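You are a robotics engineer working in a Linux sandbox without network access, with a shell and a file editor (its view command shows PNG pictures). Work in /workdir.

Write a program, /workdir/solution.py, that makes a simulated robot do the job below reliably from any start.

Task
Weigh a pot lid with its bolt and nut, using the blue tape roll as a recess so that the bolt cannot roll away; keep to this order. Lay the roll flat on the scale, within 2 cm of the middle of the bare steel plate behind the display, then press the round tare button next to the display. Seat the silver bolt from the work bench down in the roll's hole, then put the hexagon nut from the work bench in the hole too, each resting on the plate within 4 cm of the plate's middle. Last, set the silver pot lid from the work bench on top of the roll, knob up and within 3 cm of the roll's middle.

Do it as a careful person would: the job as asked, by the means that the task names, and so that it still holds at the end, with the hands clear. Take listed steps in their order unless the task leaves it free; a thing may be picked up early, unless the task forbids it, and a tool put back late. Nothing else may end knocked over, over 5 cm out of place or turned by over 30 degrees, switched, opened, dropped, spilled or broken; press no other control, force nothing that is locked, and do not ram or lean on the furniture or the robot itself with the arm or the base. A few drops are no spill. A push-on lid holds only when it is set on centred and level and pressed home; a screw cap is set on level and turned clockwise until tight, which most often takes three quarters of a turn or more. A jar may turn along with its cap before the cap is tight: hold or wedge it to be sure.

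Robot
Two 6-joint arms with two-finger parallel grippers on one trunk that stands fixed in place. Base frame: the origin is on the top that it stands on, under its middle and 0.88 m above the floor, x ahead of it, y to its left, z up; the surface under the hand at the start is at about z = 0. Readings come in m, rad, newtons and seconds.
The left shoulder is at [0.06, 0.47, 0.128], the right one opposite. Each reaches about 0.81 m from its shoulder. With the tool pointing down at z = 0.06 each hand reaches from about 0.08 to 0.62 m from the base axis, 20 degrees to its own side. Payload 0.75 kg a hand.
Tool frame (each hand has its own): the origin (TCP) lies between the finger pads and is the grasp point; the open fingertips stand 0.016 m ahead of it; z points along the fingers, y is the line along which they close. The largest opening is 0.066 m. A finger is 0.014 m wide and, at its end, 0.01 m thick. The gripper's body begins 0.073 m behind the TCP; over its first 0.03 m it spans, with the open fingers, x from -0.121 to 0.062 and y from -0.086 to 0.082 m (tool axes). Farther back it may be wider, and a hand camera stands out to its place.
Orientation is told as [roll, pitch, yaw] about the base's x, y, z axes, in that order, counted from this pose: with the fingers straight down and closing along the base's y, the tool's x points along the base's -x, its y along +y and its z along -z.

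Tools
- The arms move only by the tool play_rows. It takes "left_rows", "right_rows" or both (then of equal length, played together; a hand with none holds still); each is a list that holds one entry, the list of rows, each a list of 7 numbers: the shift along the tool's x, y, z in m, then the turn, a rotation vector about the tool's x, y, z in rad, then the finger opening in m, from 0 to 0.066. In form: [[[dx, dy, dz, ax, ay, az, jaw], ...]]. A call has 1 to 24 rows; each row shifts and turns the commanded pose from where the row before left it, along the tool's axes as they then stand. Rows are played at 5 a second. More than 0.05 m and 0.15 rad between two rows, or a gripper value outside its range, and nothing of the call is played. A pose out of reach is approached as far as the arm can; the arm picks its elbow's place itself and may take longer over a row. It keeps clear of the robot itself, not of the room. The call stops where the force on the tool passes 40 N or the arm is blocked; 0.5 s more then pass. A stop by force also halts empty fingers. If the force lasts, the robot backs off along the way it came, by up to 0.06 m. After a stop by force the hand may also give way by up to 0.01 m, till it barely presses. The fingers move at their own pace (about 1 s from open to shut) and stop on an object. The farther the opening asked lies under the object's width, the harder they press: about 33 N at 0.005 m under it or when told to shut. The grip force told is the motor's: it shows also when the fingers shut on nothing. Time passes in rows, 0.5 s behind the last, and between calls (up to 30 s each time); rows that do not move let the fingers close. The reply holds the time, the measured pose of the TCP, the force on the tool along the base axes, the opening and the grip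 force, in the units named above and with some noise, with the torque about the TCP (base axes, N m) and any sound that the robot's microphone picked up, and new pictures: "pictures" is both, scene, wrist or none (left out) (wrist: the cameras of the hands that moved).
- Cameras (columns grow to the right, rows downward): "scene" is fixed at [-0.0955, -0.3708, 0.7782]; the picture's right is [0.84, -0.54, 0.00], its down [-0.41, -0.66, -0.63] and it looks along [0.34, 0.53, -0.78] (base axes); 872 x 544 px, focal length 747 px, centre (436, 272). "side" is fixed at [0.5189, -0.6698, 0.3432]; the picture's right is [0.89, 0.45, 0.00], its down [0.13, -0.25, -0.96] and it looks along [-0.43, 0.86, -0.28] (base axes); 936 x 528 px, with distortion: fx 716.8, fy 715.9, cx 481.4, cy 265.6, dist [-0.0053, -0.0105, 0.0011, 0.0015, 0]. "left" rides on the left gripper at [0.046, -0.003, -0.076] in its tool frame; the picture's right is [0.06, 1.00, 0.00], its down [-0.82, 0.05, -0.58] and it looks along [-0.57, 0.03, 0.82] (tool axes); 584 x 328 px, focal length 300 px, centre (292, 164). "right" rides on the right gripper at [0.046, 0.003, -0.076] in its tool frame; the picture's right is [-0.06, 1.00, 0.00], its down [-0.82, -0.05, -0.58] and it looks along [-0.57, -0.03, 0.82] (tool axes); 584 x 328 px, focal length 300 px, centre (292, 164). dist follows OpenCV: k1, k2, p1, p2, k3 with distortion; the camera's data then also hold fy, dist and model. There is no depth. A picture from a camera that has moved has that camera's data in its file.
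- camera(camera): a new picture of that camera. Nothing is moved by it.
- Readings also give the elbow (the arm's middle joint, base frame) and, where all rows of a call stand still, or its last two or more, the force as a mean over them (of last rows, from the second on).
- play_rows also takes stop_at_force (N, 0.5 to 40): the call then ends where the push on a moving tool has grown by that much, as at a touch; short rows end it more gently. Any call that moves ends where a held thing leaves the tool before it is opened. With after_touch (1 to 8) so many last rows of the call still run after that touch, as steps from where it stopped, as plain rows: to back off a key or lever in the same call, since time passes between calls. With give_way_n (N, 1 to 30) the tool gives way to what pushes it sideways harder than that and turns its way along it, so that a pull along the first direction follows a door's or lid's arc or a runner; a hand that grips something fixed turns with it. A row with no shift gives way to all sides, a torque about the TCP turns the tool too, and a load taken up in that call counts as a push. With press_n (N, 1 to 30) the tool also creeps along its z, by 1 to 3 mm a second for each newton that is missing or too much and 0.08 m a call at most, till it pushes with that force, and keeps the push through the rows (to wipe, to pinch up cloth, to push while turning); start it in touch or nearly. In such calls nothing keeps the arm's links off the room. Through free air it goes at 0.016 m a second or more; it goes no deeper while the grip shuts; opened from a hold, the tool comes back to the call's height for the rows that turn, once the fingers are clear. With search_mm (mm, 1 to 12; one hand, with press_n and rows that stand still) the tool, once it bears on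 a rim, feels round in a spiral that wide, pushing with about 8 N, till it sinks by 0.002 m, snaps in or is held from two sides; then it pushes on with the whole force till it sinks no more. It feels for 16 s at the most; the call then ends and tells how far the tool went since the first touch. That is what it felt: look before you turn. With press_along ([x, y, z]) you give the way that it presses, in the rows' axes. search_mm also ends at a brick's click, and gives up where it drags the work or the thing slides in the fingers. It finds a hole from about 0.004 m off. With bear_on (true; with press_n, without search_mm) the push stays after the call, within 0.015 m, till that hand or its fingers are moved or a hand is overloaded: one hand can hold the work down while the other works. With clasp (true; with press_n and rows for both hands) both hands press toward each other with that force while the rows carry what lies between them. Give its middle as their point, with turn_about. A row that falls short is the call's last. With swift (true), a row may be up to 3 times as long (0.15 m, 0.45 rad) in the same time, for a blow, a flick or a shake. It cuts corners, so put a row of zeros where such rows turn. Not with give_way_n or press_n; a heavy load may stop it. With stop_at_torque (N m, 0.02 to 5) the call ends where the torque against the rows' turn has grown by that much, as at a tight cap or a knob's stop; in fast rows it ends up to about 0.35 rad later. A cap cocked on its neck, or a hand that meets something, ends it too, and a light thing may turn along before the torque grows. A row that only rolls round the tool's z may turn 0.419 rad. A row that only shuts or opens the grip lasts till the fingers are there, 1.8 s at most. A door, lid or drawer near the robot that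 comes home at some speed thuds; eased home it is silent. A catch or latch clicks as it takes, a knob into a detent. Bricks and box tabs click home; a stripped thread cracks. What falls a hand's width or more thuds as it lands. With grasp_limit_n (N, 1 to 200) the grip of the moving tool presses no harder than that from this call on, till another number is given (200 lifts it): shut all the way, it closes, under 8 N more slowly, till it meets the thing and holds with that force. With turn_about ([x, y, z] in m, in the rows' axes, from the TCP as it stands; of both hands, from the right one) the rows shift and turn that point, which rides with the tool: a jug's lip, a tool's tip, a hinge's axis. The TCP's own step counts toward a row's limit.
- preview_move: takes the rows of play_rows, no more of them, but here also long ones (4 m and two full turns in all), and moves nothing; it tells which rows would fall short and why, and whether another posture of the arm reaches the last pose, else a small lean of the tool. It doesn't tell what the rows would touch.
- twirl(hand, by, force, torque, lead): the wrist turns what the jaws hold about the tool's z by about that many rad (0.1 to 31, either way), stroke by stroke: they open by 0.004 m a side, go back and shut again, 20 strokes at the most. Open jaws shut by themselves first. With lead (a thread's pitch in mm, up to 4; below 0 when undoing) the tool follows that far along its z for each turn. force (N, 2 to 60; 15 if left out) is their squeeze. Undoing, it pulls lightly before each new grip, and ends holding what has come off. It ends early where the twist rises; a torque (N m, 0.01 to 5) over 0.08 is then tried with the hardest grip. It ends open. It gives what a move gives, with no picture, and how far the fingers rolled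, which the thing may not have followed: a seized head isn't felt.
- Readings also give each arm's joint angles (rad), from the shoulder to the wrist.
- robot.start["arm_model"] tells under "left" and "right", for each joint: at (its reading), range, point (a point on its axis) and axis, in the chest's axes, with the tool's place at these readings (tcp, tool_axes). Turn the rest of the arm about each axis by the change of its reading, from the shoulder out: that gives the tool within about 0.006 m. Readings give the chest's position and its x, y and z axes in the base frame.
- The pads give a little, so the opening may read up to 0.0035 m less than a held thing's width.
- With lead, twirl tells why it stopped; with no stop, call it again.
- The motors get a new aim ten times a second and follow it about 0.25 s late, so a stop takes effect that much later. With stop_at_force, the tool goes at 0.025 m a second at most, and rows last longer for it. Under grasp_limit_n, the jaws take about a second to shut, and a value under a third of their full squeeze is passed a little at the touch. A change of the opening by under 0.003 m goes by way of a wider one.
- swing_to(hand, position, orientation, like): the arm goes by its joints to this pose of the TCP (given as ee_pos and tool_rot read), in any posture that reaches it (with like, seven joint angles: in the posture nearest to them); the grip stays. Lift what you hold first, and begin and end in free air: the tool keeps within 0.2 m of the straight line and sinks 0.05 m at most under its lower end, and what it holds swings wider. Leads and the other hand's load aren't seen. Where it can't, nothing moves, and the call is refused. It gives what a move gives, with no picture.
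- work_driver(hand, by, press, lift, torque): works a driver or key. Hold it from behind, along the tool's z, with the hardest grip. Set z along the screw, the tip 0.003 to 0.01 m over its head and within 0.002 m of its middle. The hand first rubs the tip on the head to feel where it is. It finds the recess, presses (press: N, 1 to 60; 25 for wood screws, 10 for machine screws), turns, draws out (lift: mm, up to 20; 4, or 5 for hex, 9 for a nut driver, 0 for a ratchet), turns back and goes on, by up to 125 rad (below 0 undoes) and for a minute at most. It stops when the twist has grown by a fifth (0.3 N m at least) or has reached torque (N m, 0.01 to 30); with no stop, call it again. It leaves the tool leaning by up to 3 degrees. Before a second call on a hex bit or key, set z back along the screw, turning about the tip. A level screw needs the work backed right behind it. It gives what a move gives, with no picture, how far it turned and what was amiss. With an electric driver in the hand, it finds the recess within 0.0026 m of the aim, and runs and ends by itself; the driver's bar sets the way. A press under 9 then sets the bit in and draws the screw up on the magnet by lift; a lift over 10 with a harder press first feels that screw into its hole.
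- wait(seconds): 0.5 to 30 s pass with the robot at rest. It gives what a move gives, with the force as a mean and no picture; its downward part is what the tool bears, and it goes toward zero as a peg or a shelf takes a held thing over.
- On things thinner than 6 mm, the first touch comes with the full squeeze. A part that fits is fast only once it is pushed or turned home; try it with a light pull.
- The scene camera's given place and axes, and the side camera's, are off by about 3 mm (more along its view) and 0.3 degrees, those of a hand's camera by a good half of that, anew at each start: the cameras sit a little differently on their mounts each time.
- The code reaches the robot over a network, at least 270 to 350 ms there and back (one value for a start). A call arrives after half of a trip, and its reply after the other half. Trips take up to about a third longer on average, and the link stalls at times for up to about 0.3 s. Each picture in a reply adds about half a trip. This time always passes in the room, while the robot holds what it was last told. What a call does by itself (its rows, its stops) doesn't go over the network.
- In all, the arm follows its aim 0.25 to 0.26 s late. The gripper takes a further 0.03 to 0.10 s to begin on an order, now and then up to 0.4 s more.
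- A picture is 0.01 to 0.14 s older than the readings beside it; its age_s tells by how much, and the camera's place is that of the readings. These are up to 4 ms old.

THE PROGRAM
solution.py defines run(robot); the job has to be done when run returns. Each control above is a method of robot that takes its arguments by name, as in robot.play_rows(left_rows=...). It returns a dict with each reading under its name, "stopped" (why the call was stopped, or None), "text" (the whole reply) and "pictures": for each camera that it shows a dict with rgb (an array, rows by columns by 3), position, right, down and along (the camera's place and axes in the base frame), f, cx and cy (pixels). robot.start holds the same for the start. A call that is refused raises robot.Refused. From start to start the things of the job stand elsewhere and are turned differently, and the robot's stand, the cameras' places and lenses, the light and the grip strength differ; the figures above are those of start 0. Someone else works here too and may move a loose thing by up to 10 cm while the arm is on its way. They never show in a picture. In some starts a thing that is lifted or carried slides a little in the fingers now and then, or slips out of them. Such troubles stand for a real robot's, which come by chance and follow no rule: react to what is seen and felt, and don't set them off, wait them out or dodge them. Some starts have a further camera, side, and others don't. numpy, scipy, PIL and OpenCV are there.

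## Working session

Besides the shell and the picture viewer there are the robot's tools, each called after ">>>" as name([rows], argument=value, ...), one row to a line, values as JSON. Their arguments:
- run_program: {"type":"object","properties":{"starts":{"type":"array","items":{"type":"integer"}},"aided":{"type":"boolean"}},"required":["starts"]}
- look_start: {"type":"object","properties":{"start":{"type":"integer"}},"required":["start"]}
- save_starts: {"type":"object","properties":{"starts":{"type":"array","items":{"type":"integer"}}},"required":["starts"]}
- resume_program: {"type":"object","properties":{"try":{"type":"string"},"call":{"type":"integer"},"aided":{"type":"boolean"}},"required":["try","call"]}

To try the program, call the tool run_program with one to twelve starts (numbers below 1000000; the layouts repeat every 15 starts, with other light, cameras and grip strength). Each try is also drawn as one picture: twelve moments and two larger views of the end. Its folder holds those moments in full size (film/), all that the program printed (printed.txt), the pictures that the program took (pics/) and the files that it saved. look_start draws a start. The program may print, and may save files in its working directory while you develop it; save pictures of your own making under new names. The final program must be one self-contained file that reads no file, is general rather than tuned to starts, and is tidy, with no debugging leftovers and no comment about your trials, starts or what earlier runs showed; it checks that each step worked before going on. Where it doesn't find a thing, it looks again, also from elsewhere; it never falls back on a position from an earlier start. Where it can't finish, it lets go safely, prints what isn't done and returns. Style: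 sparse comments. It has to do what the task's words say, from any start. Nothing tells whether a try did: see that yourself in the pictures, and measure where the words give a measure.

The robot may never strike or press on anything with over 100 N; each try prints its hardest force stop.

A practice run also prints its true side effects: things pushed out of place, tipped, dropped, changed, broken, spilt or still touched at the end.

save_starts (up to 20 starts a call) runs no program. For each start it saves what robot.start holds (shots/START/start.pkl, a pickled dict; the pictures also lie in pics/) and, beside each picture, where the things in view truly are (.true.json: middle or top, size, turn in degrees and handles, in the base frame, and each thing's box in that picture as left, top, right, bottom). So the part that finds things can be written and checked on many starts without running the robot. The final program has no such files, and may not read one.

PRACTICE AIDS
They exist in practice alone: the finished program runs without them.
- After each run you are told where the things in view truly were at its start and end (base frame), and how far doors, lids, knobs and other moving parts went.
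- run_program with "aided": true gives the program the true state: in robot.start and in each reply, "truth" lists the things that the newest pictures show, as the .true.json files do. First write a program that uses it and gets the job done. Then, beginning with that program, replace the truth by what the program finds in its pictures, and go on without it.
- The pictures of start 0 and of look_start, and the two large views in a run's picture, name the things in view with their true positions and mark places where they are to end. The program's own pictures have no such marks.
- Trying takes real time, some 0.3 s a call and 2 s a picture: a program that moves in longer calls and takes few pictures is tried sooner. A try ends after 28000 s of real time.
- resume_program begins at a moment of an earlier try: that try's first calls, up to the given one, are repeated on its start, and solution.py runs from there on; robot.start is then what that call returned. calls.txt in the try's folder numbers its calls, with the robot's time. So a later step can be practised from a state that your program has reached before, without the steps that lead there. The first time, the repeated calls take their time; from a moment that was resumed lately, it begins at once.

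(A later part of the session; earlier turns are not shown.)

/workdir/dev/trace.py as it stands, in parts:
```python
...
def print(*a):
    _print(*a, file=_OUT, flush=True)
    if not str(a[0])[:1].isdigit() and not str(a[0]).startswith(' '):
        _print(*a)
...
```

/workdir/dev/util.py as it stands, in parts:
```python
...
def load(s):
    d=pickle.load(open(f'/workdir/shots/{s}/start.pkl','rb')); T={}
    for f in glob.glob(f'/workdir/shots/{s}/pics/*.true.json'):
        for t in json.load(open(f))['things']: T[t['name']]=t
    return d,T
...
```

```bash
cd /workdir; cat src/f_job.py
```

```text
# ---------------------------------------------------------------- the bench

def distinct(matches, distance):
    """The three best matches that lie apart."""
    ranked = sorted(matches, key=merit, reverse=True)
    return [m for k, m in enumerate(ranked) if all(apart(m.pose, better.pose) > distance for better in ranked[:k])][:3]


class Bench:
    """Where the things are, and how to find them."""

    def __init__(self, robot, arms):
        self.robot, self.arms = robot, arms
        self.places, self.seated = {}, []

    def use(self, arm):
        for other in self.arms:
            if other is not arm:
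                other.park()
        return arm

    def nearest(self, position):
        return min(self.arms, key=lambda arm: np.linalg.norm(arm.shoulder - position) - 0.15 * (not arm.parked))

    def note(self, thing, pose):
        if thing is ROLL:
            for inner in self.seated:
                self.places[inner] = frame((pose - self.places[ROLL])[:3, 3] * [1, 1, 0]) @ self.places[inner]
        self.places[thing] = pose

    def floors(self, thing):
        if thing is SCALE or SCALE not in self.places:
            return [0.0]
        return [0.0, SCALE.height] + ([self.places[ROLL][2, 3] + ROLL.height] if thing.small and ROLL in self.places else [])

    def bears(self, thing, points, floor):
        """Tells at which points the thing can lie on a floor."""
        others = [(other, pose) for other, pose in self.places.items()
                  if other is not thing and (not other.small or other in self.seated)]
        free, borne = (np.min([np.ones(points.shape[:-1])] + [other.gap(pose, points - UP, z) for other, pose in others], axis=0)
                       for z in (floor, floor - 0.008))
        if thing is NUT and SCALE in self.places:
            free[np.linalg.norm(points - apply(self.places[SCALE], SCALE.button), axis=-1) < 0.012] = -1
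        return (free > thing.berth) & ((borne < thing.size / 2) | (floor == 0)) | (thing is SCALE)

    def fit(self, view, thing, pose, reach):
        """Fits a thing that lies level or, if it is large, tilted."""
        turn = 0.15 if len(thing.turns) > 1 else 0.001
        match = view.fit(thing, pose, [0.004, 0.004, 0.002, 0.006, 0.006, turn], reach)
        if thing in (ROLL, LID) and match.likeness > 0.5:
            tilted = view.fit(thing, match.pose, [0.01, 0.01, 0.01, 0.15, 0.15, turn], 8)
            match = tilted if tilted.score > match.score + 0.08 else match
        return match

    def polish(self, view, thing, pose):
        return max((self.fit(view, thing, variant @ jitter, 3 if thing.small else 6)
                    for variant in thing.variants(pose) for jitter in thing.jitters), key=merit)

    def search(self, view, thing, area, floors, count=4):
        poses = [pose for floor in floors
                 for pose in view.candidates(thing, area, floor, count, allowed=lambda points: self.bears(thing, points, floor))]
        found = [self.fit(view, thing, variant, 3 if thing.small else 4) for pose in poses for variant in thing.variants(pose)]
        return distinct([max(m, self.polish(view, thing, m.pose), key=merit) for m in distinct(found, thing.size)], thing.size)

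    def follow(self, view, thing):
        """A thing's exact pose, if it is about where it was; else None."""
        match = self.polish(view, thing, self.places[thing])
        if match.merit > thing.sure:
            # The arms are calibrated on the scale's noted pose, so that stays as it is.
            self.note(thing, self.places[SCALE] if thing is SCALE else match.pose)
            return match.pose

    def spot(self, view, thing, guess):
        """Searches a hand camera's view about a guess; tells whether the thing is there."""
        found = self.search(view, thing, square(guess, 0.12), self.floors(thing))
        found += [self.polish(view, thing, self.places[thing])] if thing in self.places else []
        best = max(found, key=merit, default=None)
        if best and best.merit > thing.sure:
            self.note(thing, best.pose)
            return True
        return False

    def overview(self):
        self.use(None)
        names = [name for name in ("scene", "side") if name in self.robot.start["pictures"]]
        return [View(self.robot.camera(camera=name)["pictures"][name]) for name in names]

    def survey(self, thing, views):
        """The likeliest places of a thing by the fixed cameras."""
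        found = distinct([match for view in views for match in self.search(view, thing, BENCH, [0.0], 8)], 0.05)
        return [level([*m.pose[:2, 3], 0.0], yaw_of(m.pose)) for m in found if m.merit > 0.6 * thing.sure]

    def guesses(self, thing, hint):
        """Where to look and how to turn the hand: the last place, the fixed cameras' picks, then all over the bench."""
        if hint is not None:
            yield from ((hint, turn) for turn in (0.0, 0.8, -0.8))
        yield from ((pose[:3, 3], 0.0) for pose in self.survey(thing, self.overview()))
        for y in (-0.16, -0.32, 0.0, 0.16, 0.32):
            yield from ((np.array([x, y, 0.0]), 0.0) for x in (0.2, 0.35))

    def view_of(self, position, distance, turn=0.0):
        arm = self.nearest(position)
        pose = arm.viewpoint(position, distance, turn)
        if pose is None:
            return None
        self.use(arm).travel(pose)
        arm.grip(WIDE)
        return arm.look()

    def find(self, thing):
        """Locates a thing with a hand camera and returns the view that shows it."""
        hint = self.places[thing][:3, 3] if thing in self.places else None
        for guess, turn in self.guesses(thing, hint):
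            view = self.view_of(guess, thing.distance, turn)
            if view is None:
                continue
            for other in (ROLL, LID):
                if other is not thing and other in self.places and apart(self.places[other], frame(guess)) < other.size + 0.06:
                    self.follow(view, other)
            if self.spot(view, thing, guess):
                return view
        raise Trouble(f"the {thing.name} was not found")

    def calibrate(self, arm, scale):
        """Sights the scale from several sides; tells whether one set of offsets fits all the views."""
        side, shots = -np.sign(self.use(arm).shoulder[1]), []
        for distance, turn in [(0.33, -0.8), (0.3, 0.0), (0.27, 0.8), (0.23, -0.3)]:
            pose = arm.viewpoint(apply(scale, [-0.012, 0, 0]), distance, turn * side)
            if pose is not None:
                arm.travel(pose, min(pose[2, 3], 0.17))
                view = arm.look()
                shots.append((arm.angles, view))
        models = [Calibration(arm.chain, arm.model.nominal) for _ in shots]
        merits = [model.learn(shots[k:] + shots[:k], scale) for k, model in enumerate(models)]
        if len(shots) < 3 or np.min(merits, axis=1).max() < SCALE.sure:
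            return False
        arm.model = models[np.sum(merits, axis=1).argmax()]
        return True

    def learn(self):
        """Calibrates both arms on the scale, which must stay put meanwhile, and finds the things roughly."""
        views = self.overview()
        for attempt in range(4):
            self.places.clear()
            self.places.update((SCALE, pose) for pose in self.survey(SCALE, views)[:1])
            if SCALE not in self.places or attempt > 1:
                self.find(SCALE)
            scale = self.places[SCALE]
            sighted = all(self.calibrate(arm, scale) for arm in self.arms[::-1])
            earlier, views = views, self.overview()
            before, after = (max((self.fit(view, SCALE, scale, 3) for view in seen), key=merit) for seen in (earlier, views))
            if sighted and after.merit > 0.7 * before.merit:
                for thing in (ROLL, LID, BOLT, NUT):
                    self.places.update((thing, pose) for pose in self.survey(thing, views)[:1])
                return
        raise Trouble("the scale could not be sighted")

    def reads_zero(self, view):
        """Whether the display's writing is as short as "0 g"; None if it cannot be seen."""
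        scale = self.follow(view, SCALE) if view else None
        if scale is None:
            return None
        y, x = np.meshgrid(np.linspace(0.028, -0.028, 113), np.linspace(-0.0757, -0.0957, 41))
        points = apply(scale, np.dstack([x, y, np.full_like(x, SCALE.height)]))
        if not view.shows(points.reshape(-1, 3)).all():
            return None
        grey = sample(view.rgb, view.project(points))[..., 1].astype(float)
        dark, light = np.percentile(grey, [2, 75])
        inked = np.flatnonzero((grey < (dark + light) / 2)[:, 4:-4].sum(0) > 2)
        return np.ptp(inked) * 0.0005 < 0.03 if len(inked) and dark < 0.8 * light else None


# ---------------------------------------------------------------- the job

# The grip is the tool's pose in the thing's frame.
Hold = namedtuple("Hold", "arm thing grip")
BODY = np.array([[x, y, -0.073] for x in np.linspace(-0.121, 0.062, 5) for y in (-0.086, 0.0, 0.082)])
CARRY = 0.065


class Job:
    def __init__(self, robot):
        self.arms = [Arm(robot, hand) for hand in ("right", "left")]
        self.bench = Bench(robot, self.arms)
        self.places, self.homes, self.failed, self.load = self.bench.places, {}, [], None

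    def costs(self, arm, thing, tools, jaw, floor, poses=None):
        """How awkward each tool pose is: by reach, wrist roll, lean and nearness to other things."""
        spread = lambda poses, points: np.einsum("nij,mj->nmi", poses[:, :3, :3], points) + poses[:, None, :3, 3]
        lifted = tools.copy()
        lifted[:, 2, 3] += CARRY - floor
        reach, roll = arm.strain(lifted)
        cost = 3 * np.clip((reach - 0.555) / 0.03, 0, None) ** 2 + (roll / 1.5) ** 4 + 6 * (1 + tools[:, 2, 2])
        cost[(reach > arm.REACH) | (np.abs(roll) > 2.4)] = np.inf
        heights = np.r_[0:0.031:0.005, 0.045, 0.06]
        points = spread(tools, np.vstack([finger_points(jaw, side, 0.001, heights) for side in (-1, 1)]))
        cost += 1e4 * np.maximum(-0.001 - points[..., 2].min(1), 0)
        if poses is not None and thing.small:
            points = np.hstack([points, spread(poses, thing.hull)])
        for other, pose in self.places.items():
            if other is not thing:
                cost += 20 * np.exp(-other.gap(pose, points, floor).min(1) / 0.003)
        body = spread(tools, BODY)
        behind = np.maximum(BENCH[1] + 0.025 - body[..., 0], body[..., 2] - 0.15).min(1)
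        trunk = np.hypot(body[..., 0], body[..., 1]).min(1) - 0.05
        return cost + 8 * np.exp(-behind / 0.01) + 8 * np.exp(-trunk / 0.01)

    def plate(self):
        return self.places[SCALE] @ frame(SCALE.plate)

    def goals(self, thing, arm, back):
        """The poses in which a thing may be set down: for the job, or back where it came from."""
        if back:
            return np.array([self.homes[thing] @ level(0, turn) for turn in thing.alike])
        if thing is ROLL:
            return np.array([level([*self.plate()[:2, 3], SCALE.height], turn) for turn in thing.alike])
        hole = np.array([*self.places[ROLL][:2, 3], SCALE.height])
        if thing is LID:
            return np.array([level(hole + UP * (ROLL.height - LID.hollow), turn) for turn in thing.alike])
        if thing is BOLT:
            # Across the other arm's way and a little towards it, to leave room for the nut.
            way = next(other for other in self.arms if other is not arm).bearing(hole)
            return np.array([level(hole - 0.008 * heading(way), way + turn) @ frame([0.001, 0, 0]) for turn in (-np.pi / 2, np.pi / 2)])
        spots = np.vstack([arc(radius, 0, count)[:-1] for radius, count in ((0.007, 8), (0.011, 16), (0.015, 24), (0.019, 24))])
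        return np.array([level(hole + spot, turn) for spot in spots for turn in Thing.alike])

    def placing(self, hold, back=False):
        """The cost and the pose of the best way to set down a thing held so."""
        arm, thing, grip = hold
        poses = self.goals(thing, arm, back)
        costs = self.costs(arm, thing, poses @ grip, thing.width + 0.007, poses[0, 2, 3], poses)
        return costs.min(), poses[costs.argmin()]

    def plan(self, thing, back):
        """The best arm and grip for both taking and placing; grasps that have failed are avoided."""
        pose, least, best = self.places[thing], np.inf, None
        for arm, pinch, lean in product(self.arms, thing.pinches, np.radians([0, 8, 16, 24] + [-8] * (thing is BOLT))):
            tip = pinch + UP * 0.005 * abs(lean)
            grips = np.array([hand_pose(tip if thing is BOLT else rot(UP * turn) @ tip, turn, lean) for turn in thing.alike])
            costs = self.costs(arm, thing, pose @ grips, thing.width + 2 * thing.slack, pose[2, 3]) + 100 * abs(pinch[0] - thing.pinches[0][0])
            for tool in self.failed:
                costs += 3 * np.exp(-(((pose @ grips - tool) * [2, 2, 2, 60]) ** 2).sum((1, 2)))
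            for index in np.argsort(costs)[:2 if thing is BOLT else 1]:
                if costs[index] < least and arm.solve(pose @ grips[index]) is not None:
                    hold = Hold(arm, thing, grips[index])
                    cost = costs[index] + self.placing(hold, back)[0]
                    least, best = (cost, hold) if cost < least else (least, best)
        if best is None:
            raise Trouble(f"the {thing.name} is out of reach")
        return best

    def settle(self, thing):
        """Puts a thing's noted pose level on its floor, unless it is clearly tilted or raised."""
        pose = self.places[thing]
        floor = min(self.bench.floors(thing), key=lambda z: abs(z - pose[2, 3]))
        if tilt_of(pose) < 0.06 and abs(floor - pose[2, 3]) < 0.005:
            self.places[thing] = level([*pose[:2, 3], floor], yaw_of(pose))
        return self.places[thing]

    def pick(self, thing, back):
        planned = self.settle(thing)
        arm, _, grip = self.plan(thing, back)
        self.bench.use(arm).travel(raised(planned @ grip @ frame([0.02, 0, 0]), 0.055))
        arm.grip(WIDE)
        if self.bench.follow(arm.look(), thing) is None:
            raise Mishap("it is no longer there")
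        pose = self.settle(thing)
        if abs(wrap(yaw_of(pose) - yaw_of(planned))) > 2:
            grip = thing.variants(np.eye(4))[1] @ grip
        self.failed.append(pose @ grip)
        arm.grip(thing.width + 2 * thing.slack)
        if not arm.lower(pose @ grip, [0.03, 0.015, 0.006, 0.0]) and arm.pose[2, 3] > (pose @ grip)[2, 3] + thing.height / 2:
            raise Mishap("the fingers met something")
        arm.grip(0.0)
        if not thing.width - 0.006 < arm.opening < thing.width + 0.005:
            raise Mishap("the grasp missed")
        self.failed.pop()
        self.homes.setdefault(thing, pose)
        off = (inverse(pose) @ arm.pose - grip)[:3, 3]
        arm.held, self.load = arm.opening, Hold(arm, thing, frame(off - (off @ grip[:3, 1]) * grip[:3, 1]) @ grip)

    def carry(self, back):
        """Lifts the load and brings it over its goal."""
        arm, thing, grip = self.load
        height = max(CARRY, self.places[thing][2, 3] + 0.025) + grip[2, 3]
        goal = self.placing(self.load, back)[1]
        arm.rise(height)
        arm.travel(raised(goal @ grip, CARRY - goal[2, 3]), height)
        return goal

    def set_down(self, goal):
        """Lowers the load till it is borne; tells whether that was at about the right height."""
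        arm, thing, grip = self.load
        borne = not arm.lower(goal @ grip, [0.034, 0.022, 0.013, 0.005]) or arm.touch(0.014, 0.0025)
        return borne and arm.pose[2, 3] - (goal @ grip)[2, 3] < (0.005 if thing.small else 0.018)

    def release(self):
        """Opens the fingers, notes where the load has been left, and lifts the hand clear."""
        (arm, thing, grip), self.load = self.load, None
        self.places[thing] = arm.pose @ inverse(grip)
        arm.grip(arm.opening + (0.009 if thing.small else 0.02))
        arm.rise(max(arm.CRUISE, arm.pose[2, 3] + 0.05))

    def place(self):
        arm, thing, _ = self.load
        for _ in range(3):
            goal = self.carry(False)
            if thing.small:
                if self.bench.follow(arm.look(), ROLL) is None:
                    raise Mishap("the roll is no longer there")
                goal = self.placing(self.load)[1]
            if self.set_down(goal):
                return self.release()
        raise Mishap("it does not come to rest in its place")

    def back_off(self):
        """Takes back to the bench what is still held, and lifts the hands clear."""
        if self.load:
            arm, thing, grip = self.load
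            for step in (lambda: self.set_down(self.carry(True)), lambda: arm.touch(0.15, 0.004)):
                with suppress(Mishap):
                    if arm.held and step():
                        break
            self.release()
        for arm in self.arms:
            if not arm.parked:
                arm.grip(max(arm.opening + 0.009, arm.jaw))
                arm.rise(arm.CRUISE)

    def in_place(self, thing):
        pose, plate = self.places[thing], self.plate()
        over = pose[2, 3] - SCALE.height
        if thing is ROLL:
            return apart(pose, plate) < 0.013 and abs(over) < 0.005 and tilt_of(pose) < 0.08
        if thing is LID:
            return apart(pose, self.places[ROLL]) < 0.02 and 0.002 < over < 0.02 and tilt_of(pose) < 0.12
        inside = np.linalg.norm((apply(pose, thing.hull) - self.places[ROLL][:3, 3])[:, :2], axis=1).max() < ROLL.hole + 0.004
        return inside and apart(pose, plate) < 0.036 and abs(over) < 0.006

    def put(self, thing):
        for attempt in range(10):
            try:
                view = self.bench.find(thing)
                covering = thing is LID and apart(self.places[LID], self.places[ROLL]) < 0.125
                for base in (SCALE, ROLL)[:1 if thing is ROLL or covering else 2] * (attempt > 0):
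                    if self.bench.follow(view, base) is None:
                        self.bench.find(base)
                if self.in_place(thing):
                    self.bench.seated += [thing] * thing.small
                    return
                if attempt < 9:
                    self.pick(thing, covering)
                    self.back_off() if covering else self.place()
            except Mishap as mishap:
                print(f"{thing.name}: {mishap}")
                self.back_off()
        raise Trouble(f"the {thing.name} could not be put in its place")

    def tare(self):
        for attempt in range(5):
            try:
                button = apply(self.settle(SCALE), SCALE.button)
                arm = self.bench.use(self.bench.nearest(button))
                tools = np.array([hand_pose(button, turn) for turn in Thing.alike])
                tool = tools[self.costs(arm, None, tools, 0.0, SCALE.height).argmin()]
                arm.travel(raised(tool, 0.06))
                arm.grip(0.0)
                if arm.lower(tool, [0.028, 0.013, 0.004]):
                    arm.touch(0.012, 0.004 + 0.001 * attempt)
                arm.rise(arm.CRUISE)
                for turn in (0.0, 0.7, -0.7):
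                    zero = self.bench.reads_zero(self.bench.view_of(apply(self.places[SCALE], SCALE.display[:4].mean(0)), 0.21, turn))
                    if zero is not None:
                        break
                if zero:
                    return
                self.bench.find(SCALE)
            except Mishap as mishap:
                print(f"tare: {mishap}")
                self.back_off()
        raise Trouble("the scale does not read zero")


def run(robot):
    job = Job(robot)
    steps = [("finding the things", job.bench.learn), ("roll on the scale", lambda: job.put(ROLL)), ("tare", job.tare),
             ("bolt in the roll", lambda: job.put(BOLT)), ("nut in the roll", lambda: job.put(NUT)),
             ("lid on the roll", lambda: job.put(LID))]
    try:
        while steps:
            steps[0][1]()
            steps.pop(0)
        print("Done.")
    except (Trouble, Mishap, robot.Refused) as trouble:
        print(f"Stopped: {trouble}. Not done: {', '.join(name for name, _ in steps)}.")
        job.back_off()
    job.bench.use(None)
```

```bash
cd /workdir; cat dev/trace.py; cat dev/dbg.py dev/views.py dev/t17.py dev/t18.py dev/util.py; ls runs; ls dev
```

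```text
# ================= dev tracing (not in the final file)
import pickle, traceback, time as _time
_print, _OUT = print, open('trace.txt', 'w')
def print(*a):
    _print(*a, file=_OUT, flush=True)
    if not str(a[0])[:1].isdigit() and not str(a[0]).startswith(' '):
        _print(*a)
_NAMES = {'scale': 'kitchen scale', 'roll': 'masking tape', 'lid': 'metal lid', 'nut': 'nut', 'bolt': 'bolt'}
_LOG, _STATE = [], dict(truth={}, calls=0, time=0.0, stack=[], reply=None)


class _Robot:
    def __init__(s, robot):
        s.robot, s.start, s.Refused = robot, robot.start, robot.Refused
        s.note(robot.start)
        if 'arm_model' not in s.start or len(s.start.get('pictures') or {}) < 3:
            s.start = dict(s.start, pictures={})
            for n in ('scene', 'side', 'left', 'right'):
                try: s.start['pictures'][n] = robot.camera(camera=n)['pictures'][n]
                except robot.Refused: pass

    def note(s, r):
        for t in r.get('truth') or []:
            o = _STATE['truth'].get(t['name'])
            load = getattr(_STATE.get('job'), 'load', None)
            if load and load.arm.held and t['name'] == _NAMES[load.thing.name] and load.arm.hand + '_ee_pos' in r:
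                arm = load.arm; tool = arm.model.tool(arm.chain.solve(read_pose(r, arm.hand), np.array(r[arm.hand + '_joint angles'])[JOINTS]))
                rel = np.r_[apply(inverse(tool), t['centre'] + _STATE.get('off', 0)) * 1e3, t['tilt']]
                if _STATE.get('rel', (None,))[0] is load and (np.abs(rel - _STATE['rel'][1]) > [2.6, 2.6, 2.6, 5]).any():
                    print('   SLIDE', _STATE['calls'], t['name'], np.round(_STATE['rel'][1], 1), np.round(rel, 1), 'o%.1f' % (r[arm.hand + '_opening'] * 1e3))
                _STATE['rel'] = load, rel
            elif o and 'centre' in t and t['name'] in _NAMES.values() and np.linalg.norm(np.subtract(o['centre'], t['centre'])) > 0.006:
                print('   MOVED', _STATE['calls'], t['name'], o['centre'], '->', t['centre'], 'tilt', t.get('tilt'))
            _STATE['truth'][t['name']] = t
        _STATE['time'] = r.get('time', _STATE['time'])
        if 'left_ee_pos' in r:
            _STATE['reply'] = r
        if r.get('stopped'):
            print('   STOP', _STATE['calls'], r['stopped'])
        elif r.get('text') and not r['text'].startswith('time') and 'left_ee_pos' in r:
            print('   TEXT', _STATE['calls'], r['text'].split('time:')[0][:250])
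        for line in (r.get('text') or '').split('\n'):
            if 'sound' in line or 'heard' in line:
                print('   SOUND', _STATE['calls'], line)

    def __getattr__(s, name):
        def call(**k):
            _STATE['calls'] += 1
            r = getattr(s.robot, name)(**k)
            s.note(r)
            return r
        return call


def _true(thing):
    t = _STATE['truth'].get(_NAMES[thing.name])
    return None if t is None else level(np.array([t['centre'][0], t['centre'][1], t['centre'][2] - thing.height / 2]) + _STATE.get('off', 0), np.radians(t['yaw'] + (90 if thing is SCALE else 0)))


def _fmt(x):
    if isinstance(x, Match):
        return 'M(%s s%.2f v%.2f l%.2f)' % (_fmt(x.pose), x.score, x.seen, x.likeness)
    if isinstance(x, np.ndarray) and x.shape == (4, 4):
        if x[2, 2] < 0:
            return '[%.1f %.1f %.1f y%.0f lean%.0f]' % (*x[:3, 3] * 1e3, np.degrees(wrap(yaw_of(x) + np.pi)), 180 - np.degrees(tilt_of(x)))
        return '[%.1f %.1f %.1f y%.0f t%.0f]' % (*x[:3, 3] * 1e3, np.degrees(yaw_of(x)), np.degrees(tilt_of(x)))
    if isinstance(x, np.ndarray):
        return np.array2string(x, precision=3, suppress_small=True) if x.size < 8 else 'arr'
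    if isinstance(x, (Thing,)):
        return x.name
    if isinstance(x, Arm):
        return x.hand
    if isinstance(x, View):
        return 'V%s' % getattr(x, 'index', '')
    if isinstance(x, (list, tuple)):
        return '(' + ' '.join(_fmt(y) for y in x[:3]) + ')'
    if isinstance(x, (float, np.floating)):
        return '%.4g' % x
    return str(x)


def _wrap(cls, name, show=True):
    if not hasattr(cls, name):
        return
    f = getattr(cls, name)

    def g(self, *a, **k):
        _STATE['stack'].append(name + ':' + ','.join(x.name for x in a if isinstance(x, Thing)))
        try:
            out = f(self, *a, **k)
        except Exception as e:
            if show: print('%d %s %s !! %s' % (_STATE['calls'], name, ' '.join(map(_fmt, a)), e))
            raise
        finally:
            _STATE['stack'].pop()
        extra = ''
        if cls is Arm:
            extra = ' at %s o%.1f' % (_fmt(self.pose), self.opening * 1e3)
            if name in ('move', 'lower'):
                extra = ' err %s' % np.round(twist_between(a[0], self.pose)[:3] * 1e3, 1)
        if name == 'follow':
            extra = ' ' + _fmt(_STATE['fit'])
        if name == 'search': a = a[:2]; out_show = out[:1] + [m for m in out if apart(m.pose, out[0].pose) > 0.015][:1]
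        if name in ('bolt_grip', 'set_down', 'pick') and self.load and _true(self.load.thing) is not None:
            t = _STATE['truth'][_NAMES[self.load.thing.name]]
            extra = ' grip %s o%.1f' % (_fmt(self.load.grip), self.load.arm.opening * 1e3)
        for x in a:
            if isinstance(x, Thing) and _true(x) is not None:
                extra += ' true ' + _fmt(_true(x)) + ' t%s' % _STATE['truth'][_NAMES[x.name]]['tilt']
        if show:
            print('%d %s%s %s -> %s%s' % (_STATE['calls'], '  ' * (cls is Arm), name, ' '.join(map(_fmt, a)), _fmt(out_show if name == 'search' else out), extra))
        if isinstance(out, View) or (isinstance(out, list) and out and isinstance(out[0], View)):
            for v in out if isinstance(out, list) else [out]:
                if hasattr(v, 'index'): continue
                v.index = len(_LOG)
                _LOG.append(dict(jpg=cv2.imencode('.png', v.rgb)[1], valid=np.packbits(v.valid), pose=v.pose, focal=v.focal, centre=v.centre, dist=v.dist,
                                 tag='/'.join(_STATE['stack']), call=_STATE['calls'], truth=dict(_STATE['truth']),
                                 tool=self.pose if cls is Arm else None, angles=getattr(self, 'angles', None), off=_STATE.get('off'), opening=getattr(self, 'opening', None), hand=getattr(self, 'hand', None),
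                                 places={t.name: p for t, p in _STATE['job'].places.items()}))
        return out
    setattr(cls, name, g)


for _n in 'move touch lower'.split():
    _wrap(Arm, _n, _n != 'move' or _MOVES)
_wrap(Arm, 'look', False)
for _n in 'overview calibrate find learn'.split():
    _wrap(Bench, _n, False)
for _n in 'survey search follow reads_zero'.split():
    _wrap(Bench, _n)
_wrap(Job, 'put', False)
for _n in 'plan pick tare in_place set_down place'.split():
    _wrap(Job, _n)
_fit = Bench.polish
def _fit2(self, *a):
    _STATE['fit'] = _fit(self, *a)
    return _STATE['fit']
Bench.polish = _fit2
_cal = Bench.calibrate
def _cal2(self, arm, scale):
    ok = _cal(self, arm, scale)
    _STATE['off'] = 0
    if _true(SCALE) is not None: _STATE['off'] = (scale - _true(SCALE))[:3, 3] * [1, 1, 0]
    print('   cal', ok, np.round(arm.model.values * 1e3).astype(int).tolist(), 'off', np.round(np.multiply(_STATE.get('off', 0), 1e3), 1))
    return ok
Bench.calibrate = _cal2
_carry, _DONE = Job.carry, {}
def _carry2(self, back):
    arm, thing, grip = self.load
    plan = globals().get('_DROPS', {}).get(thing.name, [])
    n = _DONE.get(thing.name, 0)
    if back or n >= len(plan):
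        return _carry(self, back)
    _DONE[thing.name] = n + 1
    rng = np.random.default_rng()
    height = max(CARRY, self.places[thing][2, 3] + 0.025) + grip[2, 3]
    goal = self.placing(self.load, back)[1]
    way = (self.homes[thing] - goal)[:3, 3] * [1, 1, 0]
    d = rng.uniform(*plan[n])
    arm.rise(height)
    arm.travel(raised(frame(way / np.linalg.norm(way) * d) @ goal @ grip, CARRY - goal[2, 3]), height)
    print('DROP %s at %.0f mm' % (thing.name, d * 1e3))
    arm.grip(arm.opening + 0.012)
    arm.play(arm.rest(5))
    raise Mishap('dropped on purpose')
Job.carry = _carry2
_init = Job.__init__
def _init2(self, robot):
    _STATE['job'] = self
    _init(self, robot)
Job.__init__ = _init2
_run = run


def run(robot):
    t0 = _time.time()
    try:
        _run(_Robot(robot))
    except BaseException:
        print(traceback.format_exc())
    print('END calls %d time %.0f real %.0f' % (_STATE['calls'], _STATE['time'], _time.time() - t0))
    pickle.dump(_LOG, open('views.pkl', 'wb'))
from views import *
def fmt(x):
    if isinstance(x,Match): return 'M(%s m%.2f s%.2f v%.2f l%.2f)'%(fmt(x.pose),x.merit,x.score,x.seen,x.likeness)
    return '[%.1f %.1f %.1f y%.0f t%.0f]' % (*x[:3, 3] * 1e3, np.degrees(yaw_of(x)), np.degrees(tilt_of(x)))
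def bench(v):
    b=Bench(None,[]); b.places.update(places(v)); return b
def truth(v,t): return true_pose(list(v.d['truth'].values()),t)
import glob, os
RUNS=sorted(os.path.basename(p) for p in glob.glob('/workdir/runs/00[56]_start*')+glob.glob('/workdir/runs/011_start*'))
def with_angles(run):
    """wrist views with .angles; arms"""
    V=views(run); n=int(run.split('start')[1]); d,T=load(n)
    class R: start=d
    arms={h:Arm(R,h) for h in ('left','right')}
    for h,arm in arms.items():
        js=[f for f in sorted(glob.glob(f'/workdir/runs/{run}/pics/*_{h}.json')) if not os.path.basename(f).startswith('000')]
        vs=[v for v in V if v.d['hand']==h]; seen=[]; k=-1
        for v in vs:
            if v.d['call'] not in seen: seen.append(v.d['call']); k+=1
            if k>=len(js): v.angles=None; continue
            pose=camera_pose({a:np.array(b) for a,b in json.load(open(js[k])).items()})@inverse(arm.model.nominal)
            v.angles=arm.solve(pose)
    return V,arms,T
from core import *
import glob
def views(run):
    out=[]
    for d in pickle.load(open(glob.glob(f'/workdir/runs/{run}*/views.pkl')[0],'rb')):
        v=View.__new__(View); v.rgb=cv2.imdecode(d['jpg'],1); v.valid=np.unpackbits(d['valid'])[:v.rgb.shape[0]*v.rgb.shape[1]].reshape(v.rgb.shape[:2]).copy()
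        v.pose,v.focal,v.centre,v.dist,v.fields,v.d=d['pose'],d['focal'],d['centre'],d['dist'],{},d; out.append(v)
    return out
def label(im,t):
    im=im.copy(); cv2.putText(im,t,(4,im.shape[0]-6),0,.5,(255,255,0),1); return im
if __name__=='__main__':
    import sys
    V=views(sys.argv[1]); ims=[]
    for k in map(int,sys.argv[2].split(',')):
        v=V[k]; im=v.rgb.copy(); c=cv2.findContours(v.valid,cv2.RETR_LIST,cv2.CHAIN_APPROX_NONE)[0]; cv2.drawContours(im,c,-1,(0,160,0),1)
        if im.shape[1]>600: im=cv2.resize(im,(584,int(im.shape[0]*584/im.shape[1])),interpolation=cv2.INTER_AREA)
        ims.append(label(im,'%d %s'%(k,v.d['tag'])))
    sheet(ims,int(sys.argv[3]) if len(sys.argv)>3 else 3)
def places(v): return {t:v.d['places'][t.name] for t in (SCALE,ROLL,LID,BOLT,NUT) if t.name in v.d['places']}
from dbg import *
import sys,re
# first view after each drop, cropped about the true thing
ims=[]
for run in sys.argv[1:]:
    V=views(run); last=0
    for l in open(glob.glob(f'/workdir/runs/{run}*/trace.txt')[0]):
        m=re.match(r'(\d+) ',l)
        if m: last=int(m.group(1))
        m=re.match(r'DROP (\w+) at (\d+)',l) or re.match(r'(\w+): it (slipped)',l)
        if m:
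            t={x.name:x for x in (ROLL,BOLT,NUT,LID)}[m.group(1)]
            k=[k for k,v in enumerate(V) if v.d['call']>last+2 and v.d['hand'] and 'find:'+t.name in v.d['tag']]
            if not k: continue
            v=V[k[0]]; tr=v.d['truth'][NAMES[t.name]]; p=frame(tr['centre']+v.d['off'])
            half=int(max(t.size*1.35,.035)*300/np.linalg.norm((p-v.pose)[:3,3]))
            im=cv2.resize(v.rgb,None,fx=3,fy=3,interpolation=cv2.INTER_CUBIC)
            ims.append(label(crop(v,im,p,half*3,3,190),'%s V%d %s t%d'%(run.split('start')[1],k[0],m.group(2),tr['tilt'])))
sheet(ims,7)
from dbg import *
import sys
ims=[]
def test(run,k,name):
    v=views(run)[k]; b=bench(v); tr=v.d['truth'][name]
    off=(places(views(run)[5])[SCALE]-truth(views(run)[5],SCALE))[:3,3]*[1,1,0]; c=tr['centre']+off
    if name=='nut': b.seated=[BOLT]
    b.follow(v,ROLL); res=[]; t0=time.time()
    for j,sh in enumerate(SHAPES[name]):
        b.places.pop(SHAPES[name][0],None)
        f=b.search(v,sh,square(c,.06),[0.018] if j else b.floors(sh))
        if f: res.append((f[0].merit,j,sh,f[0]))
    res.sort(key=lambda r:-r[0])
    print(run,k,'true',(c*1e3).round(),tr['yaw'],' | '.join('%d m%.2f l%.1f %s'%(j,m.merit,m.likeness,fmt(m.pose)[:-4]) for _,j,sh,m in res[:3]),'%.1fs'%(time.time()-t0))
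    im=cv2.resize(v.rgb,None,fx=3,fy=3,interpolation=cv2.INTER_CUBIC); im=draw(v,res[0][2],res[0][3].pose,im,(255,0,0),3)
    p=frame(c); half=int((.045 if name=='bolt' else .025)*300/np.linalg.norm((p-v.pose)[:3,3]))
    ims.append(label(crop(v,im,p,half*3,3,230),'%s V%d sh%d %.2f'%(run.split('start')[1],k,res[0][1],res[0][0])))
if __name__=='__main__':
  for run,ks,name in (('012_start5',(23,24,25,26,27,28),'bolt'),('012_start7',(27,28,29,30),'bolt'),('012_start13',(29,30,31,32),'bolt'),('012_start13',(39,40,41),'nut'),('012_start16',(40,41,42),'nut')):
    for k in ks: test(run,k,name)
  sheet(ims,6)
import numpy as np, cv2, pickle, json, glob
from PIL import Image
def load(s):
    d=pickle.load(open(f'/workdir/shots/{s}/start.pkl','rb')); T={}
    for f in glob.glob(f'/workdir/shots/{s}/pics/*.true.json'):
        for t in json.load(open(f))['things']: T[t['name']]=t
    return d,T
def proj(c,P):
    P=np.asarray(P,float)-c['position']
    x,y,z=P@c['right'],P@c['down'],P@c['along']
    x,y=x/z,y/z
    if 'dist' in c:
        k1,k2,p1,p2,k3=c['dist']; r2=x*x+y*y; k=1+k1*r2+k2*r2**2+k3*r2**3
        x,y=x*k+2*p1*x*y+p2*(r2+2*x*x),y*k+p1*(r2+2*y*y)+2*p2*x*y
    return np.stack([c['f']*x+c['cx'],c.get('fy',c['f'])*y+c['cy']],-1)
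def ortho(c,x0,x1,y0,y1,z,res):
    xs=np.arange(x1,x0,-res); ys=np.arange(y1,y0,-res)
    Y,X=np.meshgrid(ys,xs); uv=proj(c,np.stack([X,Y,np.full_like(X,z)],-1)).astype(np.float32)
    return cv2.remap(c['rgb'],uv[...,0]-.5,uv[...,1]-.5,cv2.INTER_CUBIC)
def sheet(ims,cols,path='/tmp/a.png'):
    h=max(i.shape[0] for i in ims); w=max(i.shape[1] for i in ims); rows=-(-len(ims)//cols)
    W=np.zeros((rows*h,cols*w,3),np.uint8)
    for k,i in enumerate(ims):
        if i.ndim==2: i=np.dstack([i]*3)
        W[(k//cols)*h:(k//cols)*h+i.shape[0],(k%cols)*w:(k%cols)*w+i.shape[1]]=i
    Image.fromarray(W).save(path)
002_start0
003_start1
003_start10
003_start11
003_start2
003_start3
003_start4
003_start5
003_start9
004_start0
005_start0
006_start1
006_start2
006_start3
006_start4
007_start1
008_start1
009_start1
010_start1
011_start10
011_start11
011_start12
011_start13
011_start14
011_start5
011_start6
011_start7
011_start8
011_start9
012_start13
012_start16
012_start5
012_start7
an1.py
an2.py
an3.py
base.py
cal.pkl
core.py
dbg.py
err.pkl
fit0.py
t1.py
t10.py
t11.py
t12.py
t13.py
t14.py
t15.py
t16.py
t17.py
t18.py
t2.py
t3.py
t4.py
t5.py
t6.py
t7.py
t8.py
t9.py
trace.py
util.py
views.py
```

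```bash
cd /workdir; cat dev/core.py; ls runs/012_start7 runs/012_start7/pics | head -30; cat runs/012_start7/printed.txt | head -40
```

```text
import glob as _g
for _f in sorted(_g.glob('/workdir/src/[a-z]_*.py')): exec(compile(open(_f).read(),_f,'exec'))
import pickle, json, time
from util import sheet, load
np.set_printoptions(linewidth=200,suppress=True)
NAMES={'scale':'kitchen scale','roll':'masking tape','lid':'metal lid','nut':'nut','bolt':'bolt'}
def true_pose(truth,thing):
    t=[t for t in truth if t['name']==NAMES[thing.name]]
    if not t: return None
    t=t[0]; return level([t['centre'][0],t['centre'][1],t['foot_top_z'][0]],np.radians(t['yaw']+(90 if thing is SCALE else 0)))
def hand_view(r,h,cal):
    pic=r['pictures'][h]; q=cal.chain.solve(read_pose(r,h),np.array(r[h+'_joint angles'])[JOINTS])
    return View(pic,cal.tool(q)@cal.lens()).without(*[apply(cal.tool(q),finger_points(r[h+'_opening'],s,.002)) for s in(-1,1)]),q
def draw(v,thing,pose,im=None,col=(255,0,0),k=1):
    if im is None:
        im=v.rgb.copy(); im[v.valid==0]=im[v.valid==0]//2+np.uint8([0,40,0])
        im=cv2.resize(im,None,fx=k,fy=k,interpolation=cv2.INTER_CUBIC)
    e=thing.edges(apply(inverse(pose),v.pose[:3,3]))
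    for u,w in v.project(apply(pose,e[:,:3]))*k: cv2.circle(im,(int(u),int(w)),1,col,-1)
    return im
def crop(v,im,pose,half,k=1,size=None):
    u,w=v.project(pose[:3,3][None])[0]*k
    o=cv2.getRectSubPix(im,(2*half,2*half),(float(u),float(w)))
    return o if size is None else cv2.resize(o,(size,size),interpolation=cv2.INTER_AREA)
runs/012_start7:
calls.txt
film
film.png
pics
printed.txt
solution.py
trace.txt
views.pkl

runs/012_start7/pics:
000_left.json
000_left.png
000_right.json
000_right.png
000_scene.json
000_scene.png
000_side.json
000_side.png
003_scene.json
003_scene.png
004_side.json
004_side.png
007_left.json
007_left.png
009_left.json
009_left.png
012_left.json
012_left.png
014_left.json
roll: it is no longer there
DROP roll at 101 mm
roll: dropped on purpose
DROP roll at 60 mm
roll: dropped on purpose
DROP bolt at 96 mm
bolt: dropped on purpose
DROP bolt at 36 mm
bolt: dropped on purpose
bolt: it is no longer there
bolt: it is no longer there
bolt: it is no longer there
bolt: it is no longer there
bolt: it is no longer there
bolt: it is no longer there
bolt: it is no longer there
Stopped: the bolt could not be put in its place. Not done: bolt in the roll, nut in the roll, lid on the roll.
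END calls 211 time 454 real 696
```

View /workdir/start0/pics/000_scene.png

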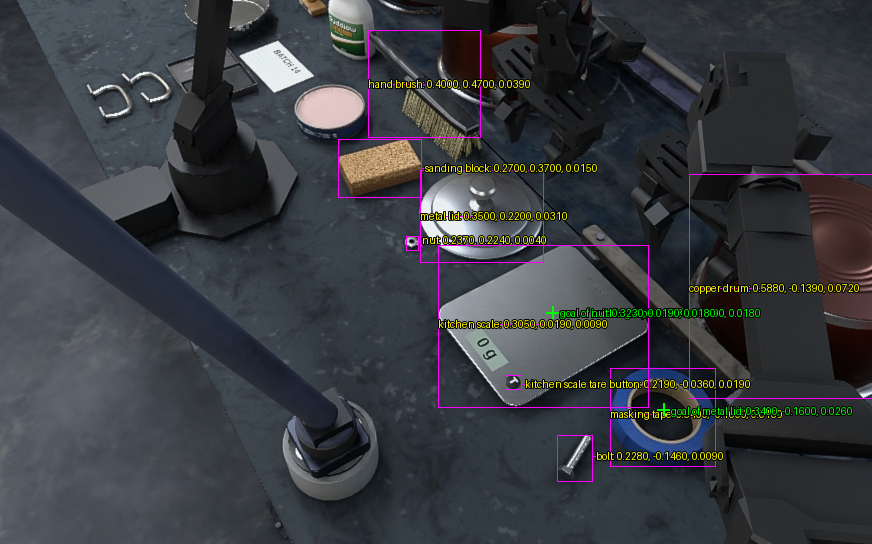

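```bash
cd /workdir; for r in runs/00[56]_* runs/011_*; do f=$r/trace.txt; [ -f $f ] || f=$r/printed.txt; if grep -q "slipped" $f; then echo == $r; grep -n -B6 -A6 "slipped out" $f | cut -c1-200 | head -24; fi; done; grep -h MOVED runs/011_*/trace.txt | cut -c1-150 | head -5
```

```text
== runs/005_start0
77-47   move [268.9 -176.8 35.0 y75 lean0] 0.006 0.007 -> None err [-0.4  0.3  1.1  6.9 -3.2 -4.2]
78-48   move [268.9 -176.8 26.0 y75 lean0] 0.006 0.007 -> None err [-0.5 -0.7 -0.6  0.7  0.8  5.1]
79-49   move [268.9 -176.8 21.0 y75 lean0] 0.006 0.007 -> None err [ 0.7 -1.  -1.  -2.8 -1.4  5.1]
80-50   grip 0 -> None at [269.8 -178.1 19.5 y75 lean0] o15.1
81-50 pick roll -> (right [-45.7 11.2 19.5 y75 lean0]) true [314.0 -185.0 0.0 y-90 t0] t0
82-   STOP 51 stopped in row 7 (right hand): the held thing left the tool; the commanded pose is now the measured one
83:51 move [269.8 -178.1 84.5 y75 lean0] 0.012 !! it slipped out of the fingers
84:51 place right roll [-45.7 11.2 19.5 y75 lean0] !! it slipped out of the fingers
85:roll: it slipped out of the fingers
86-52   grip 0.009 -> None at [269.5 -178.2 80.7 y75 lean0] o7.9
87-53   move [269.5 -178.2 115.0 y75 lean0] 0.012 -> None err [-0.2 -0.5  0.   1.7 -0.9 -1.1]
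88-54   move [284.8 -226.8 134.2 y48 lean0] -> None err [ 3.2  0.5  3.1  8.4 -8.2 -6.3]
89-55   grip 0.066 -> None at [288.4 -227.4 137.1 y47 lean1] o66.0
90-56   look V16 put:roll/inspect:roll
91-56 matches V16 roll (0.1943 0.4343 -0.309) (0) -> (M([313.0 -189.8 0.7 y0 t0] s0.98 v0.96 l1.00) M([299.7 -203.0 0.9 y-0 t0] s0.34 v0.89 l0.11) M([319.3 -203.6 0.1 y0 t0] s0.28 v1.00 l0.22)) true [
== runs/006_start1
25-24 in_place roll -> False true [332.0 -290.0 0.0 y-119 t0] t0
26-24 plan roll -> (0.03123 right [-45.4 12.2 21.0 y75 lean0]) true [332.0 -290.0 0.0 y-119 t0] t0
27-27 follow V11 roll -> True [328.4 -294.7 0.5 y0 t0] M([328.4 -294.7 0.5 y0 t0] s0.96 v0.56 l1.00) true [332.0 -290.0 0.0 y-119 t0] t0
28-32   lower [283.0 -282.5 21.0 y75 lean0] (0.03 0.015 0.006) -> True err [-0.8 -0.2 -1.2]
29-33 pick roll -> (right [-45.2 13.0 19.8 y75 lean0]) true [330.0 -290.0 0.0 y-120 t0] t0
30-   STOP 35 stopped in row 10 (right hand): the held thing left the tool; the commanded pose is now the measured one
31:35 place right roll [-45.2 13.0 19.8 y75 lean0] !! it slipped out of the fingers
32:roll: it slipped out of the fingers
33-40 follow V12 scale -> True [299.3 -86.0 0.9 y-0 t0] M([299.3 -86.0 0.9 y-0 t0] s0.79 v0.49 l1.00) true [305.0 -81.0 0.0 y0 t0] t0
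34-40 follow V12 lid -> True [346.9 117.3 2.1 y-0 t0] M([346.9 117.3 2.1 y-0 t0] s0.65 v0.65 l1.00) true [350.0 120.0 0.0 y-90 t0] t0
35-40 search V12 roll -> (M([316.8 -173.9 17.3 y0 t18] s0.86 v0.48 l1.00)) true [321.0 -173.0 -7.0 y-126 t0] t18
36-40 in_place roll -> False true [321.0 -173.0 -7.0 y-126 t0] t18
37-40 plan roll -> (0.2923 right [-45.4 12.2 21.0 y75 lean0]) true [321.0 -173.0 -7.0 y-126 t0] t18
38-43 follow V13 roll -> True [318.0 -174.4 17.1 y-0 t18] M([318.0 -174.4 17.1 y-0 t18] s0.92 v0.45 l1.00) true [321.0 -173.0 -7.0 y-126 t0] t18
== runs/011_start6
205-240 follow V44 bolt -> True [198.4 -274.9 -1.0 y-70 t0] M([198.7 -275.5 -0.5 y-70 t0] s0.54 v0.90 l1.00) true [199.0 -279.0 0.0 y109 t0] t0
206-245   lower [198.9 -276.0 18.5 y110 lean8] (0.03 0.015 0.006) -> True err [0.7 0.1 0.8]
207-246 pick bolt False -> None grip [1.5 0.0 19.3 y-180 lean8] o8.3 true [199.0 -279.0 0.0 y109 t0] t0
208-   MOVED 247 bolt [0.199, -0.279, 0.009] -> [0.199, -0.279, 0.073] tilt 1
209-   MOVED 248 bolt [0.199, -0.279, 0.073] -> [0.244, -0.183, 0.019] tilt 38
210-   STOP 248 stopped in row 11 (right hand): the held thing left the tool; the commanded pose is now the measured one
211:248 place  !! it slipped out of the fingers
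212:bolt: it slipped out of the fingers
213-251 release  -> None
214-252 back_off  -> None
215-255 follow V45 scale -> True [306.4 -84.4 0.3 y-0 t0] M([306.4 -84.4 0.3 y-0 t0] s0.87 v0.56 l1.00) true [305.0 -81.0 0.0 y0 t0] t0
216-255 follow V45 roll -> True [322.2 -86.9 17.1 y0 t0] M([322.2 -86.9 17.1 y0 t0] s0.93 v1.00 l1.00) true [320.0 -85.0 18.0 y1 t0] t0
217-255 follow V45 lid -> True [373.8 111.3 3.6 y-0 t0] M([373.8 111.3 3.6 y-0 t0] s0.86 v0.59 l1.00) true [372.0 115.0 0.0 y-1 t0] t0
218-255 search V45 bolt -> (M([245.5 -184.0 -0.4 y69 t0] s0.86 v1.00 l0.70) M([340.9 -81.1 18.5 y141 t0] s0.48 v1.00 l0.70)) true [244.0 -183.0 -3.0 y67 t0] t38
   MOVED 38 masking tape [0.328, -0.277, 0.013] -> [0.328, -0.276, 0.077] tilt 0
   MOVED 39 masking tape [0.328, -0.276, 0.077] -> [0.319, -0.079, 0.074] tilt 0
   MOVED 80 bolt [0.194, -0.212, 0.009] -> [0.193, -0.212, 0.074] tilt 1
   MOVED 81 bolt [0.193, -0.212, 0.074] -> [0.314, -0.072, 0.07] tilt 1
   MOVED 83 bolt [0.314, -0.072, 0.07] -> [0.321, -0.068, 0.06] tilt 1
```

```bash
cd /workdir/dev; cat > /tmp/l.py <<'E'
import sys; sys.path.insert(0,'/workdir/dev')
from util import *
for s in range(15):
    d,T=load(s); c=lambda n:np.array(T[n]['centre'][:2])
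    hole=c('kitchen scale')+[.018,0]; n=c('nut'); L=c('metal lid')
    t=np.clip((L-n)@(hole-n)/((hole-n)@(hole-n)),0,1)
    print(s,'hole',hole,'nut',n,'lid',L,'path-lid %.0f'%(np.linalg.norm(n+t*(hole-n)-L)*1e3),'bolt',c('bolt'),'roll',c('masking tape'),'side' in d['pictures'])
d,T=load(0)
for k,t in T.items(): print(k,t['centre'],t.get('size'))
E
python3 /tmp/l.py
```

```text
0 hole [0.323 0.019] nut [0.237 0.224] lid [0.35 0.22] path-lid 103 bolt [ 0.228 -0.146] roll [ 0.34 -0.16] True
1 hole [ 0.323 -0.081] nut [0.208 0.027] lid [0.35 0.12] path-lid 165 bolt [ 0.182 -0.258] roll [ 0.332 -0.29 ] True
2 hole [ 0.323 -0.031] nut [0.24  0.094] lid [0.35 0.17] path-lid 134 bolt [ 0.191 -0.207] roll [ 0.311 -0.214] True
3 hole [ 0.323 -0.031] nut [0.219 0.165] lid [0.35 0.17] path-lid 118 bolt [ 0.193 -0.177] roll [ 0.322 -0.234] True
4 hole [ 0.323 -0.081] nut [0.232 0.14 ] lid [0.35 0.12] path-lid 101 bolt [ 0.192 -0.23 ] roll [ 0.324 -0.296] True
5 hole [ 0.323 -0.031] nut [0.207 0.079] lid [0.38  0.164] path-lid 181 bolt [ 0.197 -0.218] roll [ 0.325 -0.226] True
6 hole [ 0.323 -0.081] nut [0.215 0.056] lid [0.372 0.115] path-lid 160 bolt [ 0.198 -0.281] roll [ 0.33  -0.269] True
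7 hole [ 0.323 -0.031] nut [0.211 0.169] lid [0.35 0.17] path-lid 122 bolt [ 0.231 -0.164] roll [ 0.34 -0.21] True
8 hole [0.323 0.019] nut [0.197 0.189] lid [0.35 0.22] path-lid 141 bolt [ 0.199 -0.139] roll [ 0.325 -0.176] True
9 hole [ 0.323 -0.031] nut [0.235 0.084] lid [0.35 0.17] path-lid 144 bolt [ 0.197 -0.246] roll [ 0.339 -0.249] True
10 hole [ 0.323 -0.081] nut [0.238 0.069] lid [0.35 0.12] path-lid 123 bolt [ 0.195 -0.213] roll [ 0.329 -0.281] True
11 hole [0.323 0.019] nut [0.239 0.273] lid [0.356 0.211] path-lid 92 bolt [ 0.206 -0.183] roll [ 0.327 -0.199] True
12 hole [ 0.323 -0.081] nut [0.188 0.028] lid [0.35 0.12] path-lid 173 bolt [ 0.206 -0.27 ] roll [ 0.321 -0.25 ] True
13 hole [ 0.323 -0.031] nut [0.237 0.181] lid [0.35 0.17] path-lid 101 bolt [ 0.213 -0.194] roll [ 0.331 -0.214] True
14 hole [ 0.323 -0.031] nut [0.231 0.217] lid [0.35 0.17] path-lid 95 bolt [ 0.205 -0.23 ] roll [ 0.336 -0.199] True
masking tape [0.34, -0.16, 0.013] [0.112, 0.112, 0.025]Traceback (most recent call last):
  File "/tmp/l.py", line 9, in <module>
    for k,t in T.items(): print(k,t['centre'],t.get('size'))
                                  ~^^^^^^^^^^
KeyError: 'centre'
```

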